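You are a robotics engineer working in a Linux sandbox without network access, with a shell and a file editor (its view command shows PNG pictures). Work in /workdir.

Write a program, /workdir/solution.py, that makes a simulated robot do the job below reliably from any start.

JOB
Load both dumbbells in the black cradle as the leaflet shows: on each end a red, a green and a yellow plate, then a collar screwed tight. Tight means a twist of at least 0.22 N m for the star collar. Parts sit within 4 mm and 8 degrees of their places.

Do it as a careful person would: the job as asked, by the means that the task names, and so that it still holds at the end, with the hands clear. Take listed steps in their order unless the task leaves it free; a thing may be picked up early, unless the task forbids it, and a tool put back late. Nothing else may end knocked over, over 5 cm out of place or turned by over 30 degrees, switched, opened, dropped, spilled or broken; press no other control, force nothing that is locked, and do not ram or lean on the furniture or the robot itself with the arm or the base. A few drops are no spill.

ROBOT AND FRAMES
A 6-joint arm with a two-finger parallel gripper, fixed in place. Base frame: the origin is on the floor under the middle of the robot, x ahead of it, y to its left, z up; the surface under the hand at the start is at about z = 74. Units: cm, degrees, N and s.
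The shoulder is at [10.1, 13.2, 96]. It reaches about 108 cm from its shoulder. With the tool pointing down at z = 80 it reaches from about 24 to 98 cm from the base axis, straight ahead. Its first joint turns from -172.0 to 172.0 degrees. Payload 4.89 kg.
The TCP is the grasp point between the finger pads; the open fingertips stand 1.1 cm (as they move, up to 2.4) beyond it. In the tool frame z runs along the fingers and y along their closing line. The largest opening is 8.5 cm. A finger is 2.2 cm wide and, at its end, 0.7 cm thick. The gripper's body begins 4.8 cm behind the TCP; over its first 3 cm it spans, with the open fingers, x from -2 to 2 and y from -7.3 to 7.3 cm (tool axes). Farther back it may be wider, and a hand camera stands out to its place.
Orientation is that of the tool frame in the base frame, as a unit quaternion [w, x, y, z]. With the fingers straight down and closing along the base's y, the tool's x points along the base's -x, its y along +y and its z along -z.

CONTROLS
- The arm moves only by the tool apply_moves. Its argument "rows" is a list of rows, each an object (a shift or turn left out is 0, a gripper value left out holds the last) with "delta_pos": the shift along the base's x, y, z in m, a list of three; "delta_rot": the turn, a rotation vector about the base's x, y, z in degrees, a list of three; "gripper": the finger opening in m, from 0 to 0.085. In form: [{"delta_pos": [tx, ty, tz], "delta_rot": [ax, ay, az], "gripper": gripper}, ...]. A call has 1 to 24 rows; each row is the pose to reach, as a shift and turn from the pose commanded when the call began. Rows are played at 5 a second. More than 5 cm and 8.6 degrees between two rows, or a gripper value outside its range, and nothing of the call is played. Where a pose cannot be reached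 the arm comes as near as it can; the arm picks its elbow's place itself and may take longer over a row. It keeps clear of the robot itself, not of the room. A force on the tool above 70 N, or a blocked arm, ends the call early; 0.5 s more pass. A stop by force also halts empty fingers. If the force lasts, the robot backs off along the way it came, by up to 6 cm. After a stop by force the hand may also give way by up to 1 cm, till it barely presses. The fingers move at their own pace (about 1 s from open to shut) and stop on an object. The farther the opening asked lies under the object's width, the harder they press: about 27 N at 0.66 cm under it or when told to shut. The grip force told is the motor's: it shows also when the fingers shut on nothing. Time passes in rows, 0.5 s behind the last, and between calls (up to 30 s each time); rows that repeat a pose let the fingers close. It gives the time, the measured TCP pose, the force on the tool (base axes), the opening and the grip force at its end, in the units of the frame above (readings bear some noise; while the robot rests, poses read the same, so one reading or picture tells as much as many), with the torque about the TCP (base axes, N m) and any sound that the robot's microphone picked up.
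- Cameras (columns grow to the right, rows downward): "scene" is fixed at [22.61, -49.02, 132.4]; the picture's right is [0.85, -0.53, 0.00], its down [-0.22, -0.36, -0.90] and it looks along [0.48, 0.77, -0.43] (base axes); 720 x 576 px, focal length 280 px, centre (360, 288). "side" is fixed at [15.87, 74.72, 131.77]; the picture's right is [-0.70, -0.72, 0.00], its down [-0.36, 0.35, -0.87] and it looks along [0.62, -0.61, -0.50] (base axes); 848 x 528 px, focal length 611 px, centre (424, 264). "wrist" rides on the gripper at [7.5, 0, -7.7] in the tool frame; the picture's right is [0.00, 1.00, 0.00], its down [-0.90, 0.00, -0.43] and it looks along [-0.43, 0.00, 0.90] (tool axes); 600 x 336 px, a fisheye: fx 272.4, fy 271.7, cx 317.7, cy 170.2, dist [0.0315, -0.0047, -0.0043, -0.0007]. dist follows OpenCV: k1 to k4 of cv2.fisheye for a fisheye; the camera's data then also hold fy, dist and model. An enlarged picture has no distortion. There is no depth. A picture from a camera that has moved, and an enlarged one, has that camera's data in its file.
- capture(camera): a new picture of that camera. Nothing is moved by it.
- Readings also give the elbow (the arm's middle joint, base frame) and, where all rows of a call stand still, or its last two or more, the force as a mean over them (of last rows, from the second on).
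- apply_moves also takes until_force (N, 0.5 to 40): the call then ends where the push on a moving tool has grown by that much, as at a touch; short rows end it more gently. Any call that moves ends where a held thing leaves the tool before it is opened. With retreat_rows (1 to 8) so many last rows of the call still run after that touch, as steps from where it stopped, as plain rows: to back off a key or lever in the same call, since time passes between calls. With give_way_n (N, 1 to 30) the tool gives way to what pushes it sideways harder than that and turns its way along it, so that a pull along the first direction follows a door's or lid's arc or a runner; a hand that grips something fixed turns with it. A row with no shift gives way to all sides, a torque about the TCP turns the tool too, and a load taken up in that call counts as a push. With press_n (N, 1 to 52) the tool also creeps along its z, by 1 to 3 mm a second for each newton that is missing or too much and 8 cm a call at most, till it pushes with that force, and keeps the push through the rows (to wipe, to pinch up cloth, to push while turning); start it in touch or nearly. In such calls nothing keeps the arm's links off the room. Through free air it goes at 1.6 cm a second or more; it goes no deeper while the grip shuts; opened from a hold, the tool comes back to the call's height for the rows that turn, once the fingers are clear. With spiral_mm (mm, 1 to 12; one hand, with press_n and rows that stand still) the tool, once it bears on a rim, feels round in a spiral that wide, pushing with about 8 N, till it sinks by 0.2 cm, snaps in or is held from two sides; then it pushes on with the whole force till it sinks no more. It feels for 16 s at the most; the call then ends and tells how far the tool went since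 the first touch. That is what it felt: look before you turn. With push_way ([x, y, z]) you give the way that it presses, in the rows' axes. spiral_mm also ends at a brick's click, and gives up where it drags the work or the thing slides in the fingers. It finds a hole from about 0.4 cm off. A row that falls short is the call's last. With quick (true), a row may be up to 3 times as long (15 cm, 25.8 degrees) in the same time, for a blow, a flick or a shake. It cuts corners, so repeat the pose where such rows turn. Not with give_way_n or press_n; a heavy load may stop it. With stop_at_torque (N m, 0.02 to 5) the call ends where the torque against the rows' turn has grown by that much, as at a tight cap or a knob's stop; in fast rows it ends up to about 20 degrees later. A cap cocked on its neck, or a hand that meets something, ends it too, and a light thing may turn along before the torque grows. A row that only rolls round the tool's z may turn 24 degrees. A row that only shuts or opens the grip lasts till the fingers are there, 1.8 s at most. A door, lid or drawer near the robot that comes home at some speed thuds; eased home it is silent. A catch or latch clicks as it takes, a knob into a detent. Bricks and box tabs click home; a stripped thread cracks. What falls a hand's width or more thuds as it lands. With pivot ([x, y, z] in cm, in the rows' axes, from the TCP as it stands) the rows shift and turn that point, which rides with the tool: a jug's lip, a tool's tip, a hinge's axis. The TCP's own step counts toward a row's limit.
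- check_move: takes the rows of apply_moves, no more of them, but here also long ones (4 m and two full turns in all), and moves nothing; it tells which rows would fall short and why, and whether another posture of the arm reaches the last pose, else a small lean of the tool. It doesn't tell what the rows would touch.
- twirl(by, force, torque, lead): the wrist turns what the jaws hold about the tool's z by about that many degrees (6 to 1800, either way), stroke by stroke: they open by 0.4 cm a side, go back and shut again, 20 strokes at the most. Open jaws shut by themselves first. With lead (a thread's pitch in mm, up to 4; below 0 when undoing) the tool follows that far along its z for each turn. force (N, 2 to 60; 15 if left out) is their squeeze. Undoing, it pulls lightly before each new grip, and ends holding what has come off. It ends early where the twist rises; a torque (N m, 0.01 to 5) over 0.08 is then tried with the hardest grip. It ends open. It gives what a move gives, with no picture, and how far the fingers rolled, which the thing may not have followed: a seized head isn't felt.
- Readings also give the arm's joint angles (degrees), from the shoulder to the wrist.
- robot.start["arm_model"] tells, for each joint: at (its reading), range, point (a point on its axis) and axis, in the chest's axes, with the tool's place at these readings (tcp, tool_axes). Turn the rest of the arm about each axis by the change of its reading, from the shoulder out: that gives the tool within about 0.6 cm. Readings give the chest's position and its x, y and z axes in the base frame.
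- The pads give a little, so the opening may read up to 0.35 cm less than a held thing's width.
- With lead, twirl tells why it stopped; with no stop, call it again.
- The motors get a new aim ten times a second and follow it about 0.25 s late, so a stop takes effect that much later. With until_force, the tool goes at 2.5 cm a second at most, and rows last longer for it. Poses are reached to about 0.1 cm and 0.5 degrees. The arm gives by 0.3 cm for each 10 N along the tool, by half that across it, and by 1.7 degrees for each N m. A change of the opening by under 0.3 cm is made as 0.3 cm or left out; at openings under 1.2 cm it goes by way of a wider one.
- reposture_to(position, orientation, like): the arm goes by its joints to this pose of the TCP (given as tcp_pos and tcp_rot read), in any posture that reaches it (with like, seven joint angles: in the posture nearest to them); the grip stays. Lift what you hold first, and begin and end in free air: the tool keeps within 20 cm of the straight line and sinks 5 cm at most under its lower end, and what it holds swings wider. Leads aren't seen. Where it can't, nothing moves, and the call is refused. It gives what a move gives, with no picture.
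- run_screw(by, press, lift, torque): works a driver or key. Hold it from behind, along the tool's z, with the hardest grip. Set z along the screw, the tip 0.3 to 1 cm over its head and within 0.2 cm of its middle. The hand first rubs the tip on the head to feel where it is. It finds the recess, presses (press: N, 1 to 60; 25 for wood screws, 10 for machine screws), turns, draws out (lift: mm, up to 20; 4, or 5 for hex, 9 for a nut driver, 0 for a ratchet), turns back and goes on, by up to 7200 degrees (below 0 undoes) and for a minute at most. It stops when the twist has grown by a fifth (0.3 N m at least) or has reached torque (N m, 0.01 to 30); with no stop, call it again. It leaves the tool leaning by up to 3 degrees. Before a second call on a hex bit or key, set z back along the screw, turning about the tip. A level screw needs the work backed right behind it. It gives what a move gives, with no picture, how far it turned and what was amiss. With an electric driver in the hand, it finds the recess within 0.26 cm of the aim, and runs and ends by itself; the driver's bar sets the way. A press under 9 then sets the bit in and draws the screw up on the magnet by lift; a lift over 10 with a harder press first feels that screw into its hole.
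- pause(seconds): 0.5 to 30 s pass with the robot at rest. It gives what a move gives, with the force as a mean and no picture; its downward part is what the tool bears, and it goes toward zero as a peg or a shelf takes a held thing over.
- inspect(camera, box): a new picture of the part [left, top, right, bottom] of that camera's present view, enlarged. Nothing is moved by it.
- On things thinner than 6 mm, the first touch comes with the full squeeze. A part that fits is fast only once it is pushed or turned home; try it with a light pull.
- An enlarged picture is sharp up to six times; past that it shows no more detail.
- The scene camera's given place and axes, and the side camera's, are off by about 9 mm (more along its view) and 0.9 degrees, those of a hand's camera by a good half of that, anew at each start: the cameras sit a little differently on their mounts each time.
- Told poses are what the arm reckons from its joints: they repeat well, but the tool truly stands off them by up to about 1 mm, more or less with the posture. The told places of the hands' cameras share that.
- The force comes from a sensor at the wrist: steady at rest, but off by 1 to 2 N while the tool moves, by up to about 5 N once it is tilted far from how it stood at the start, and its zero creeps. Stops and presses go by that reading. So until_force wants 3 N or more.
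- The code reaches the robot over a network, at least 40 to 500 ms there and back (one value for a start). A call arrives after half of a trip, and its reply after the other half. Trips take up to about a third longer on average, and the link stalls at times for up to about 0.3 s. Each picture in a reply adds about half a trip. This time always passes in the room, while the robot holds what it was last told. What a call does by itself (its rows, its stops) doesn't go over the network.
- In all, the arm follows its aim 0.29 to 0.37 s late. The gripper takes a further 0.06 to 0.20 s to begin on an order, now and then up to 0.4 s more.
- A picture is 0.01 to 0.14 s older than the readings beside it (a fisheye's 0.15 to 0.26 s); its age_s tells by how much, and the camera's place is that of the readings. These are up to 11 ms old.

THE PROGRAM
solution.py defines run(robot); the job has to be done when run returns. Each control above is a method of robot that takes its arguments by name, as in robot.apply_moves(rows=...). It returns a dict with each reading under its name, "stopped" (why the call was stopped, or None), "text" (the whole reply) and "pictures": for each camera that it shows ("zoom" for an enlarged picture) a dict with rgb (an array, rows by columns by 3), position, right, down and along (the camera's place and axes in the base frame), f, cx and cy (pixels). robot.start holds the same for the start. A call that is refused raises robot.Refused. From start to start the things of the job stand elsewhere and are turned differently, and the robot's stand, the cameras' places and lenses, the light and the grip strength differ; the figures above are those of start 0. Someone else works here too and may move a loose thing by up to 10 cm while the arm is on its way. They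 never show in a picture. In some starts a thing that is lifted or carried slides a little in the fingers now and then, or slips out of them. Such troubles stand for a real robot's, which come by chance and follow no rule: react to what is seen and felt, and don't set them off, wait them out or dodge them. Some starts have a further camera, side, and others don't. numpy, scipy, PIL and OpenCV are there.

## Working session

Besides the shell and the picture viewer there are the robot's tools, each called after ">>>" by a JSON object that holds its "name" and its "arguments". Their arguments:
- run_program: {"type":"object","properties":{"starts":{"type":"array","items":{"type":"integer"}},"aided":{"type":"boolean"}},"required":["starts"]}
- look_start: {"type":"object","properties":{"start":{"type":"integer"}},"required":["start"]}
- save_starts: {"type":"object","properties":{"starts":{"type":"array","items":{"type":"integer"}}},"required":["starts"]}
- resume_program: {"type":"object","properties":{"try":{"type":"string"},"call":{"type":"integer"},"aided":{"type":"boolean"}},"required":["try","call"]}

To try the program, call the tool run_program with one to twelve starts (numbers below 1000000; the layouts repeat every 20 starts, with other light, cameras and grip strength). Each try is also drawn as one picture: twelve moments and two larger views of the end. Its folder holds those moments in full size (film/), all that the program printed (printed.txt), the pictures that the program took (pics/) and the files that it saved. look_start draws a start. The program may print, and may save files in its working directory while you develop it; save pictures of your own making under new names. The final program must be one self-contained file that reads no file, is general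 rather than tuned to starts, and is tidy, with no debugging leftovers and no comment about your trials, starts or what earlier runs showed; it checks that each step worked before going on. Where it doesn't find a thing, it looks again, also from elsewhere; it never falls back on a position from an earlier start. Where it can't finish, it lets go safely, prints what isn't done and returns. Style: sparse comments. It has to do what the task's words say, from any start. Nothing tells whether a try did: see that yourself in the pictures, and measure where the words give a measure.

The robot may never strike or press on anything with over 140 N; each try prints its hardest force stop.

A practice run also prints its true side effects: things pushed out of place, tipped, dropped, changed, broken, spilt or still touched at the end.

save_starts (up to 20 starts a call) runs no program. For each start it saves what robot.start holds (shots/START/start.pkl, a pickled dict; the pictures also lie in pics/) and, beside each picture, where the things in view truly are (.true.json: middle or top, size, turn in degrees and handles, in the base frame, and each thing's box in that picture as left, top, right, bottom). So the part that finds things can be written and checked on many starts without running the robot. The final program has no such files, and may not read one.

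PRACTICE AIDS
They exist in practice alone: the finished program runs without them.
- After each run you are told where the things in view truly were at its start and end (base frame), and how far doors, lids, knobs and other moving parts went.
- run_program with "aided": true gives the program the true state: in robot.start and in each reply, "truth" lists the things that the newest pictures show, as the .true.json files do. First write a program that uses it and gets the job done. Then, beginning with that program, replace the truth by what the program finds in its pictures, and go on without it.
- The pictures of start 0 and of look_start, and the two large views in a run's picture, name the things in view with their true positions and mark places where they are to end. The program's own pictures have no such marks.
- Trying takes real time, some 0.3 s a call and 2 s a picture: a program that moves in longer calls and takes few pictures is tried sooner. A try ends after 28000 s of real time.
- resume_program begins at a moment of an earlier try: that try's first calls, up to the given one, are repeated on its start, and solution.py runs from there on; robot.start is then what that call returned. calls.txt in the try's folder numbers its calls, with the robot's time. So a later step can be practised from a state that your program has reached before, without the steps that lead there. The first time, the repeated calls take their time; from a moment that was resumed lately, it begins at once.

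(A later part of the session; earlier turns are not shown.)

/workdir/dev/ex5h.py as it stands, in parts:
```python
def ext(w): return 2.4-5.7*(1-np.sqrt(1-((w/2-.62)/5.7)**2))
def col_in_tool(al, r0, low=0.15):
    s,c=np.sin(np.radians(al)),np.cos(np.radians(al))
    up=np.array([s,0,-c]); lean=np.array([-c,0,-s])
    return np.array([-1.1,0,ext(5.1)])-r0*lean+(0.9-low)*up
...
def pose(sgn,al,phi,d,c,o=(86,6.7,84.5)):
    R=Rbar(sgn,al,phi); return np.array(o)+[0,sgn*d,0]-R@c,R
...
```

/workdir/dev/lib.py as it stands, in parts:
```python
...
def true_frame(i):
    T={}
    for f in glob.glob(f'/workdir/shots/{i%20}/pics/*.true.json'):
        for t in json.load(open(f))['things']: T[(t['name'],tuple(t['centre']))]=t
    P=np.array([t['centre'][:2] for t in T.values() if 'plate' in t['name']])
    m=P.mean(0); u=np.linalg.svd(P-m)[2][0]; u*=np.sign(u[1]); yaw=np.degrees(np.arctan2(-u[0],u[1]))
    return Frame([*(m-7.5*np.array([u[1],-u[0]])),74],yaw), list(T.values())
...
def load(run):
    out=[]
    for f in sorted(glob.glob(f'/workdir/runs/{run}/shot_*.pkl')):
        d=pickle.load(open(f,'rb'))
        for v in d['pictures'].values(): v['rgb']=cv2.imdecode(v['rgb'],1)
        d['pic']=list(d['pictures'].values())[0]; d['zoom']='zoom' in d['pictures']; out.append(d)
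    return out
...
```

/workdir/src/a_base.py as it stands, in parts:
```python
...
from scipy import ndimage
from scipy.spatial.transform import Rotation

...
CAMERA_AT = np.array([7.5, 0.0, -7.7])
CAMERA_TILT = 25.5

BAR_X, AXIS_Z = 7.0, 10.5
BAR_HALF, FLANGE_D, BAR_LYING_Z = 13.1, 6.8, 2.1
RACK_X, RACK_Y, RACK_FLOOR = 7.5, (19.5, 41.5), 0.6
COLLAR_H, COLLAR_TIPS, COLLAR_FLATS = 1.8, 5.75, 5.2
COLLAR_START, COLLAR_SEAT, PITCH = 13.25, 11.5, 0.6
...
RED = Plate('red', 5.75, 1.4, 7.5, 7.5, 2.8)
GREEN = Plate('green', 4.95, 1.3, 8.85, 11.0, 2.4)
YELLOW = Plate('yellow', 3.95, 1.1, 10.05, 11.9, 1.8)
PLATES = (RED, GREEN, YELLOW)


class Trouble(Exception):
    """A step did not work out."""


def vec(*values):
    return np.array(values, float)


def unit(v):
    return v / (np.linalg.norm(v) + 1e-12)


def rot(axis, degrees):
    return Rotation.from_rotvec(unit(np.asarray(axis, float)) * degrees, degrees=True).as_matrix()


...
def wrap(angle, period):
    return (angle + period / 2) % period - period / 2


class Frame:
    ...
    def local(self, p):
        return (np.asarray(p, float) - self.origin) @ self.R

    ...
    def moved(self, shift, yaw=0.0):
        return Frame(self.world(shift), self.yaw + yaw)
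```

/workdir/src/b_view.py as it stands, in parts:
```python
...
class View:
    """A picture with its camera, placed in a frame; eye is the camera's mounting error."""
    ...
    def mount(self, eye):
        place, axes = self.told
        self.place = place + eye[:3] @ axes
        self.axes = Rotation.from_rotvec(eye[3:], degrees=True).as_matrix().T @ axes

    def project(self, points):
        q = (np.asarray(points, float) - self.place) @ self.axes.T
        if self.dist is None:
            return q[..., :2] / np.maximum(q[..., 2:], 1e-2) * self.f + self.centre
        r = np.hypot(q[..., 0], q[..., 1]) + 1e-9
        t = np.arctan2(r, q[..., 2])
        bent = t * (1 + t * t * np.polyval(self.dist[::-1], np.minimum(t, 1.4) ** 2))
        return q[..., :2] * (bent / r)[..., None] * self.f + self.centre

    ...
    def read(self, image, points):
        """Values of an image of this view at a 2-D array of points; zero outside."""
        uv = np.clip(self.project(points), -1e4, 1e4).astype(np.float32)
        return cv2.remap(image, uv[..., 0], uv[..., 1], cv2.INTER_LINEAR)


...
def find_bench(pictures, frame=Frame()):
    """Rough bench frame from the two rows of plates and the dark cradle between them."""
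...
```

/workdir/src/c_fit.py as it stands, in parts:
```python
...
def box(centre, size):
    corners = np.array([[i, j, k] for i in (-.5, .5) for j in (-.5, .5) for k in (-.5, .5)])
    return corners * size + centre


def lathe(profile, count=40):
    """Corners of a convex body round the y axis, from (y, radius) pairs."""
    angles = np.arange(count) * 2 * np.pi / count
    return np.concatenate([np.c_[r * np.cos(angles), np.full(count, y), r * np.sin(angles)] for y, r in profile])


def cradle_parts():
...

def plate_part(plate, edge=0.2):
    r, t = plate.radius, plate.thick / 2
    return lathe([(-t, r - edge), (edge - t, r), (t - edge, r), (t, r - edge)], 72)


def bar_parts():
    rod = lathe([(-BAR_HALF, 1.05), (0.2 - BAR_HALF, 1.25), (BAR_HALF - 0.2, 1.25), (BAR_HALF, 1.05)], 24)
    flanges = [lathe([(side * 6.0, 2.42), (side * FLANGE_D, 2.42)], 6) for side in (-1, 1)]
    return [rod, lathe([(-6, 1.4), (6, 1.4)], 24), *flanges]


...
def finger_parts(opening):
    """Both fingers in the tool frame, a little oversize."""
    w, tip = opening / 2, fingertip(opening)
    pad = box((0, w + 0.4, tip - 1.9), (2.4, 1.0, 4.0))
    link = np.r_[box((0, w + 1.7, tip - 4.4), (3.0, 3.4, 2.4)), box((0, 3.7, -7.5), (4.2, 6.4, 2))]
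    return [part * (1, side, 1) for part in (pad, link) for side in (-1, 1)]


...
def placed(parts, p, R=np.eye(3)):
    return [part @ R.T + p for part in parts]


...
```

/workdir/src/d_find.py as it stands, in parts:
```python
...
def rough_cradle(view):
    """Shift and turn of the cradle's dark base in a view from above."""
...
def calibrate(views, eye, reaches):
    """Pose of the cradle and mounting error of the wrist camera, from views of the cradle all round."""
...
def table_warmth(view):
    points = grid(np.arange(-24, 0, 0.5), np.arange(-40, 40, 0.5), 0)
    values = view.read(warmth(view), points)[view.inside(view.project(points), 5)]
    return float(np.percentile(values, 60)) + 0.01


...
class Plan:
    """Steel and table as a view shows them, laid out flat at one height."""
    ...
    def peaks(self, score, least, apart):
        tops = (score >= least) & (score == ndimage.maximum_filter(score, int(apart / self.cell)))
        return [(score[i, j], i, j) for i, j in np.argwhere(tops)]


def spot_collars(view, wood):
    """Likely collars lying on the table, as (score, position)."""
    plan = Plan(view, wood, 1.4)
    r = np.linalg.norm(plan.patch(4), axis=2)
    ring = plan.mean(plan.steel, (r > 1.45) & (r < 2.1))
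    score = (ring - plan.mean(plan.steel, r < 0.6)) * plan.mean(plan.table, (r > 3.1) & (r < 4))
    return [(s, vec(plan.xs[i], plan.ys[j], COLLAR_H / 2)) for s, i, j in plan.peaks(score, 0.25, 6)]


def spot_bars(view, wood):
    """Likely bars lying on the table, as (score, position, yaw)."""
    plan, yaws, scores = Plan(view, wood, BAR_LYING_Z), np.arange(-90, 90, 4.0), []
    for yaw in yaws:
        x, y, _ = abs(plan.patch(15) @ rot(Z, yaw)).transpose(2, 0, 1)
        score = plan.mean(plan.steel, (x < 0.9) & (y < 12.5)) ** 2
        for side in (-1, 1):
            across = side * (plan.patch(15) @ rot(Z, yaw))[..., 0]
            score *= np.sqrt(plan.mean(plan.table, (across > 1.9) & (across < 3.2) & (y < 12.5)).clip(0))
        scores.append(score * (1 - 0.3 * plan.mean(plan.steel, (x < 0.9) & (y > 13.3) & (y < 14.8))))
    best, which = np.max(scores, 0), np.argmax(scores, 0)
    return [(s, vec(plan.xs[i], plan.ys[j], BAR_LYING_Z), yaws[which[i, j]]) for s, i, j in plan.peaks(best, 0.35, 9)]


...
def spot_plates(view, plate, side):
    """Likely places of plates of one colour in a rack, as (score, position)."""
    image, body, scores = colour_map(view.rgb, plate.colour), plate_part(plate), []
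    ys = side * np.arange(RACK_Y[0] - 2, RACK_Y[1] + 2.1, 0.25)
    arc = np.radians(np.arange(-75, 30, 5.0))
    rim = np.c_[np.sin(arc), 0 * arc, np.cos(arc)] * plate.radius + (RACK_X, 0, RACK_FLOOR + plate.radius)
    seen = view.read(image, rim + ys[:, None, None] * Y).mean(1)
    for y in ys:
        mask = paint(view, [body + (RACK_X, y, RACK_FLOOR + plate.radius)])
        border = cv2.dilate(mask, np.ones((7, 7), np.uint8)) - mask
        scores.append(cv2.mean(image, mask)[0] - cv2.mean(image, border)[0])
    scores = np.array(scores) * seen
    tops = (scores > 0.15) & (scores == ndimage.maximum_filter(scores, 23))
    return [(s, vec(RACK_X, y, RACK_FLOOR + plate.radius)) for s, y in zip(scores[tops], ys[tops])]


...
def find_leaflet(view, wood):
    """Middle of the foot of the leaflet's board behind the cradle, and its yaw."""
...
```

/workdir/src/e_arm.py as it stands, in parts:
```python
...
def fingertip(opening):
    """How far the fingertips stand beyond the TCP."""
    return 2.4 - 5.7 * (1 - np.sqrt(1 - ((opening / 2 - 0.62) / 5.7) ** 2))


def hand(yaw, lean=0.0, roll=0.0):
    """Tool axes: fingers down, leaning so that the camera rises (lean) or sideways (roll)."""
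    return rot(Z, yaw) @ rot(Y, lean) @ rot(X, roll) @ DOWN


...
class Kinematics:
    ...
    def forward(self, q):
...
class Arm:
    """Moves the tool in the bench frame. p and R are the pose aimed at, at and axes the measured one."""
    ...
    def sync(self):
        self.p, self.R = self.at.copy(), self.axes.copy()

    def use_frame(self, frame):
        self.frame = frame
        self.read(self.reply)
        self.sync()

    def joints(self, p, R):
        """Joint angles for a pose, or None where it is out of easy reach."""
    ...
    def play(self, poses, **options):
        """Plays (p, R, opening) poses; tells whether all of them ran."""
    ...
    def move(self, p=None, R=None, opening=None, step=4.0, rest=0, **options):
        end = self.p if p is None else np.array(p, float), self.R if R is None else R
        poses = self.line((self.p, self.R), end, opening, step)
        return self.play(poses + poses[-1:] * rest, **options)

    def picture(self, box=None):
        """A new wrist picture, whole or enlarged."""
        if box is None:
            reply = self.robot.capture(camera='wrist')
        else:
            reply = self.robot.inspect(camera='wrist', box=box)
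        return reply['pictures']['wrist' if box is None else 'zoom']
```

```bash
cd /workdir && python3 - <<'E'
def sub(p,a,b):
    s=open(p).read(); assert a in s,(p,a); open(p,'w').write(s.replace(a,b))
sub('src/d_find.py',"plan.peaks(score, 0.25, 6)","plan.peaks(score, 0.52, 6)")
sub('src/d_find.py',"plan.peaks(best, 0.35, 9)","plan.peaks(best, 0.6, 14)")
sub('src/d_find.py',"(scores > 0.15)","(scores > 0.3)")
sub('src/a_base.py',"from scipy.spatial.transform import Rotation","from scipy.spatial import ConvexHull\nfrom scipy.spatial.transform import Rotation")
sub('src/a_base.py',"class Trouble(Exception):","""ENDS = [(x, side) for side in (1, -1) for x in (BAR_X, -BAR_X)]


class Trouble(Exception):""")
sub('src/a_base.py',"PLATES = (RED, GREEN, YELLOW)\n\n\n","PLATES = (RED, GREEN, YELLOW)\n")
sub('src/a_base.py',"CAMERA_TILT = 25.5\n","CAMERA_TILT = 25.5\nWIDE_ZOOM, PLATE_ZOOM, COLLAR_ZOOM = [190, 0, 446, 230], [198, 76, 438, 336], [208, 116, 428, 336]\nSAFE_Z = 23.0\n")
sub('src/b_view.py',"    def project(self, points):","""    def rebase(self, shift, yaw):
        step = Frame(shift, yaw)
        self.told = step.local(self.told[0]), self.told[1] @ step.R
        self.fingers = [step.local(part) for part in self.fingers]

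    def project(self, points):""")
s=open('src/e_arm.py').read()
s=s[:s.index("    def picture(self")]+'''    def go(self, p=None, R=None, opening=None, step=4.0, rest=1):
        """A move through free air."""
        if not self.move(p, R, opening, step, rest):
            raise Trouble(self.reply['stopped'])
        self.sync()

    def travel(self, p, R, opening=None, height=SAFE_Z, rest=1):
        """Up, across and down to a pose."""
        if self.p[2] < height - 1:
            self.go(vec(*self.p[:2], height), rest=0)
        if p[2] < height - 1:
            self.go(vec(*p[:2], height), R, opening, rest=0)
        self.go(p, R, opening, rest=rest)

    def grip(self, opening):
        self.play([(self.p, self.R, opening)] * 4)

    def press(self, p, limit, step):
        """Moves toward p till the push has grown to about the limit; gives that push."""
        way, free, push = unit(p - self.p), self.force.copy(), 0.0
        for _ in range(5):
            there = self.move(p, step=step, rest=2, until_force=max(limit - push, 3.0))
            push = float((free - self.force) @ way)
            if there or push > 0.7 * limit or self.opening < 0.3:
                break
        return push

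    def view(self, box=None):
        """A new wrist picture, whole or enlarged."""
        if box is None:
            picture = self.robot.capture(camera='wrist')['pictures']['wrist']
        else:
            picture = self.robot.inspect(camera='wrist', box=box)['pictures']['zoom']
        return View(picture, self.frame, self.eye, placed(finger_parts(self.opening), self.at, self.axes))


'''
open('src/e_arm.py','w').write(s)
E
cat > src/f_room.py <<'E'
# ---------------------------------------------------------------- room for the hand

def hand_balls(opening):
    """Balls (x, y, z, radius) that cover the gripper and its camera, in the tool frame."""
    w, tip = opening / 2, fingertip(opening)
    half = [(x, w + 0.35, z, 0.5) for x in (-0.7, 0.7) for z in tip - np.arange(0.4, 3.8, 0.8)]
    half += [(x, y, z, r) for x in (-0.7, 0.7) for y, z, r in (
        (w + 1.0, tip - 4.2, 1.0), (w + 2.0, tip - 5.3, 1.2), (4.2 + 0.35 * w, -5.4, 1.7), (4.6 + 0.25 * w, -8, 1.8))]
    body = [(0, 0, z, 4.5) for z in (-9.5, -13, -16.5, -20)] + [(8.2, 0, -9.2, 3), (5, 0, -12, 2.5), (-5, 0, -10, 2)]
    return np.array(half + [(x, -y, z, r) for x, y, z, r in half] + body)


def wrist_balls(arm, q):
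    """Balls that cover the wrist joints and the forearm, in the bench frame."""
    tcp, tool, points, axes = arm.kinematics.forward(q)
    last = tcp - 24.2 * tool[:, 2]
    middle = last + axes[4] * ((points[3] - last) @ axes[4])
    first = middle + axes[3] * (((points[0] - middle) @ axes[3]))
    elbow = points[2] + axes[3] * ((first - points[2]) @ axes[3])
    centres = [last, middle, (middle + first) / 2] + [first + t * (elbow - first) for t in (0, 0.25, 0.5)]
    return np.c_[arm.frame.local(centres), np.full(len(centres), 6.5)]


class Room:
    """Convex obstacles, and how far the arm keeps from them."""

    def __init__(self, arm, parts):
        self.arm = arm
        self.hulls = [np.unique(ConvexHull(part).equations.round(4), axis=0) for part in parts]

    def gap(self, balls):
        return min(((balls[:, :3] @ h[:, :3].T + h[:, 3]).max(1) - balls[:, 3]).min() for h in self.hulls)

    def clearance(self, path, R, opening, load=()):
        """Least gap along a path of TCP positions; minus infinity where the arm can't follow it."""
        hand_cover = np.array([*hand_balls(opening), *load])
        hand_cover[:, :3] = hand_cover[:, :3] @ R.T
        balls = []
        for p in path:
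            q = self.arm.joints(p, R)
            if q is None:
                return -np.inf
            balls.append(wrist_balls(self.arm, q))
        for a, b in zip(path, path[1:]):
            balls += [hand_cover + (*p, 0) for p in np.linspace(a, b, int(np.linalg.norm(b - a) / 1.5) + 2)]
        balls = np.concatenate(balls)
        bulky = balls[balls[:, 3] > 1.5]
        return min(self.gap(balls), (bulky[:, 2] - bulky[:, 3]).min())


@dataclass
class Grasp:
    p: np.ndarray
    R: np.ndarray
    hold: np.ndarray
    opening: float
    near: np.ndarray
    worth: float

    def above(self):
        return vec(*self.near[:2], SAFE_Z)


def best_grasp(room, centre, options, load=lambda hold: ()):
    """The roomiest of the options (R, hold, opening, way back, cost), or None."""
    best = None
    for R, hold, opening, way, cost in sorted(options, key=lambda option: option[-1]):
        if best and best.worth >= 1.5 - cost:
            break
        p = centre - R @ hold
        grasp = Grasp(p, R, hold, opening, p + 9 * way, 0.0)
        gap = room.clearance([p, grasp.near, grasp.above()], R, opening)
        grasp.worth = min(gap, 1.5) - cost
        if gap > 0.15 and (best is None or grasp.worth > best.worth):
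            best = grasp
    return best


def bar_options(yaw):
    for turn in (90, -90):
        for roll in (0, 8, -8, 16, -16):
            for opening in (5.5, 4.2):
                sink = (opening / 2 + 0.7) * np.sin(np.radians(abs(roll)))
                hold = vec(0, 0, fingertip(2.8) - (BAR_LYING_Z - 0.5 - sink))
                yield hand(wrap(yaw + turn, 360), 0, roll), hold, opening, Z, abs(roll) / 40 + (5.5 - opening) / 8


def collar_hold(lean):
    """Centre of a collar in the tool frame, when a finger's low corner just clears the table."""
    R = hand(0, lean)
    corner = vec(-1.1 if lean >= 0 else 1.1, 0, fingertip(COLLAR_TIPS))
    aside = 1.1 * (1 - abs(lean) / 45) * (-1 if lean >= 0 else 1)
    return corner + vec(aside, 0, COLLAR_H / 2 - 0.3) @ R


def collar_options(yaw, leans, turns, prefer=0.0):
    for lean in leans:
        for turn in turns:
            heading = wrap(yaw + turn, 360)
            R, cost = hand(heading, lean), abs(heading - prefer) / 900 + abs(lean) / 300
            for way in (Z, -R[:, 2])[:1 + (abs(lean) > 20)]:
                yield R, collar_hold(lean), 7.0, way, cost + 0.1 * (way is not Z)


E
cat > src/g_bench.py <<'E'
# ---------------------------------------------------------------- what stands where

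def look_pose(target, distance, yaw, tilt):
    R = hand(yaw, CAMERA_TILT - 11 - tilt)
    return target + distance * rot(Z, yaw) @ rot(Y, -tilt) @ Z - R @ CAMERA_AT, R


def distinct(spotted, apart):
    kept = []
    for item in sorted(spotted, key=lambda item: -item[0]):
        if all(np.linalg.norm(item[1] - other[1]) > apart for other in kept):
            kept.append(item)
    return kept


class Bench:
    """Looks at the bench and keeps track of the parts."""
    PLACES = [(-8, -29), (10, 0), (-14, 0), (-8, 29), (16, 30), (16, -30), (-2, 14), (-2, -14)]

    def __init__(self, arm):
        self.arm, self.wood, self.leaflet, self.free = arm, None, None, None
        self.lying_bars, self.lying_collars, self.racked = [], [], []
        self.cradled, self.loaded, self.tight = [], {end: [] for end in ENDS}, []

    def look(self, target, distance, yaw=0, tilt=15, box=None):
        for more in range(0, 41, 8):
            p, R = look_pose(vec(*target), distance, yaw, tilt + more)
            if self.arm.joints(p, R) is not None:
                self.arm.travel(p, R, 8.5, min(SAFE_Z, p[2]), rest=2)
                return self.arm.view(box)
        raise Trouble('a place is out of sight')

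    def rebase(self, views, shift, yaw):
        self.arm.use_frame(self.arm.frame.moved(shift, yaw))
        for view in views:
            view.rebase(shift, yaw)
            view.mount(self.arm.eye)

    def refine(self, views, reaches):
        shift, yaw, self.arm.eye, found = calibrate(views, self.arm.eye, reaches)
        self.rebase(views, shift, yaw)
        note('calibrated', self.arm.frame.origin, self.arm.frame.yaw, self.arm.eye, found)  #dbg
        if found < 0.6:
            raise Trouble('the cradle was not made out')

    def locate(self, pictures):
        """Sets the bench frame and the camera's mounting, and takes stock."""
        arm = self.arm
        score, frame = find_bench(pictures)
        if score < 0.004:
            raise Trouble('the cradle and its racks were not seen')
        arm.use_frame(frame)
        views = [self.look((0, 0, 0), 45, box=WIDE_ZOOM)]
        x, y, z, yaw = rough_cradle(views[0])[1]
        self.rebase(views, (x, y, z), yaw)
        for yaw, tilt in ((90, 40), (70, 10), (0, 45), (-70, 10), (-90, 40)):
            views.append(self.look((0, 0, 5), 33, yaw, tilt, WIDE_ZOOM))
        self.refine(views, (36, 28, 20, 14, 9, 6, 4, 3, 2))
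        wide = []
        for x, y in self.PLACES[:4]:
            wide.append(self.look((x, y, 0), 39))
            if y == 0:
                views.append(arm.view(WIDE_ZOOM))
        self.refine(views + wide, (5, 4, 3, 2, 2))
        self.wood = table_warmth(wide[2])
        score, foot, yaw = find_leaflet(wide[1], self.wood)
        self.leaflet = (foot, yaw) if score > 0.5 else (vec(15, 0, 0), 0)
        self.racked = [(plate, p) for view, side in ((wide[0], -1), (wide[3], 1))
                       for plate in PLATES for _, p in spot_plates(view, plate, side)]
        self.take_stock(wide)

    def take_stock(self, views=()):
        """Finds the bars and collars that lie on the table, looking from more places while some are missing."""
        views, bars, collars = list(views), [], []
        want_bars, want_collars = 2 - len(self.cradled), 4 - len(self.tight)
        for k, (x, y) in enumerate(self.PLACES):
            if k >= len(views):
                if k >= 4 and len(bars) >= want_bars and len(collars) >= want_collars:
                    break
                views.append(self.look((x, y, 0), 39))
            collars = distinct(collars + spot_collars(views[k], self.wood), 4)
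            bars = distinct(bars + spot_bars(views[k], self.wood), 10) if want_bars else []
        self.lying_bars = [(p, yaw) for _, p, yaw in bars[:want_bars]]
        self.lying_collars = [p for _, p in collars[:want_collars]]
        self.free = np.max([Plan(view, self.wood, 0).table for view in views], 0)
        note('stock', bars, collars, self.leaflet, [(a.colour, p[1]) for a, p in self.racked])  #dbg

    def room(self, without=None, finished=False):
        """The obstacles of now or of the time when the collars go on, but for the thing at one place."""
        def other(p):
            return without is None or np.linalg.norm(p - without) > 2

        foot, yaw = self.leaflet
        board = np.array([(x, y, z) for x, z in ((0, 0), (13.5, 27), (20, 0)) for y in (-22, 22)])
        parts = cradle_parts() + placed([board], foot, rot(Z, yaw))
        parts += [box((RACK_X, side * 30.6, 2), (8, 27, 4)) for side in (-1, 1)]
        parts.append(box((0, -60, 2.5), (50, 30, 5)))
        parts += [lathe([(-0.9, 2.9), (0.9, 2.9)], 12) @ rot(X, 90) + p for p in self.lying_collars if other(p)]
        for x in (BAR_X, -BAR_X) if finished else self.cradled:
            parts += placed(bar_parts(), (x, 0, AXIS_Z))
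        for (x, side), plates in self.loaded.items():
            parts += [plate_part(plate, 16) + (x, side * plate.seat, AXIS_Z) for plate in (PLATES if finished else plates)]
            if finished or (x, side) in self.tight:
                parts.append(lathe([(-0.9, 2.9), (0.9, 2.9)], 12) + (x, side * COLLAR_SEAT, AXIS_Z))
        if not finished:
            parts += [plate_part(plate, 16) + p for plate, p in self.racked if other(p)]
            for p, yaw in self.lying_bars:
                parts += placed(bar_parts(), p, rot(Z, yaw)) if other(p) else []
        return Room(self.arm, parts)

    def free_spots(self):
        """Bare places on the front of the table, the roomiest first."""
        room = ndimage.distance_transform_edt(self.free > 0.5) * Plan.cell
        spots = [(min(room[i, j], 7.5) - 0.02 * abs(y) - 0.1 * abs(x + 16), vec(x, y, COLLAR_H / 2))
                 for i, x in list(enumerate(Plan.xs))[::4] for j, y in list(enumerate(Plan.ys))[::4]
                 if x < 0 and abs(y) < 40 and room[i, j] > 4.5
                 and all(np.hypot(x - p[0], y - p[1]) > 9 for p in self.lying_collars)]
        return [p for _, p in distinct(spots, 3)]


E
python3 - <<'E'
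def sub(p,a,b):
    s=open(p).read(); assert a in s,(p,a); open(p,'w').write(s.replace(a,b))
sub('/workdir/src/c_fit.py','''def plate_part(plate, edge=0.2):
    r, t = plate.radius, plate.thick / 2
    return lathe([(-t, r - edge), (edge - t, r), (t - edge, r), (t, r - edge)], 72)''','''def plate_part(plate, count=72):
    r, t, edge = plate.radius, plate.thick / 2, 0.2
    return lathe([(-t, r - edge), (edge - t, r), (t - edge, r), (t, r - edge)], count)''')
sub('/workdir/src/f_room.py',"def best_grasp(room, centre, options, load=lambda hold: ()):","def best_grasp(room, centre, options):")
sub('/workdir/src/f_room.py',"def clearance(self, path, R, opening, load=()):","def clearance(self, path, R, opening):")
sub('/workdir/src/f_room.py',"hand_cover = np.array([*hand_balls(opening), *load])","hand_cover = hand_balls(opening)")
E
cd dev && cat >> lib.py <<'E'
def note(*a): pass
class Fake:
    def __init__(s,i): s.start=pickle.load(open(f'/workdir/shots/{i}/start.pkl','rb'))
E
cat > t12.py <<'E'
from lib import *
arm=Arm(Fake(9)); arm.use_frame(true_frame(9)[0]); k=arm.kinematics
print(k.points,k.axes,k.tcp,k.zero)
q=arm.joints(vec(-10,0,2),hand(60,45)); print(q, wrist_balls(arm,q))
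print(collar_hold(45),collar_hold(0),collar_hold(-20))
exec(open('ex5h.py').read().split('def Rbar')[0]); print(col_in_tool(45,0,.3)+[0,0,ext(5.8)-ext(5.1)])
E
python3 t12.py
```

```text
[[  6.01  -0.01  95.99]
 [ -1.23  11.74  95.99]
 [  2.57  -1.31 138.34]
 [ 35.38  18.91 131.13]
 [ 28.71  29.72 131.13]
 [ 37.24  34.99 121.15]] [[ 0.    0.    1.  ]
 [-0.52  0.85  0.  ]
 [-0.52  0.85  0.  ]
 [ 0.52 -0.85  0.  ]
 [-0.85 -0.52 -0.  ]
 [ 0.    0.   -1.  ]] [ 37.26  35.02 106.95] [ 31.65  -4.87 105.46 100.71  89.95  31.6 ]
[  6.23  58.33  62.52  90.26 124.79 -43.99] [[ -1.46  14.82  19.12   6.5 ]
 [-10.02  13.88  24.2    6.5 ]
 [ -9.3    7.22  24.2    6.5 ]
 [ -8.57   0.56  24.2    6.5 ]
 [-16.93  -0.35  29.23   6.5 ]
 [-25.3   -1.26  34.26   6.5 ]]
[-0.68  0.    1.51] [0.   0.   1.33] [0.32 0.   1.58]
[-0.68  0.    1.5 ]
```

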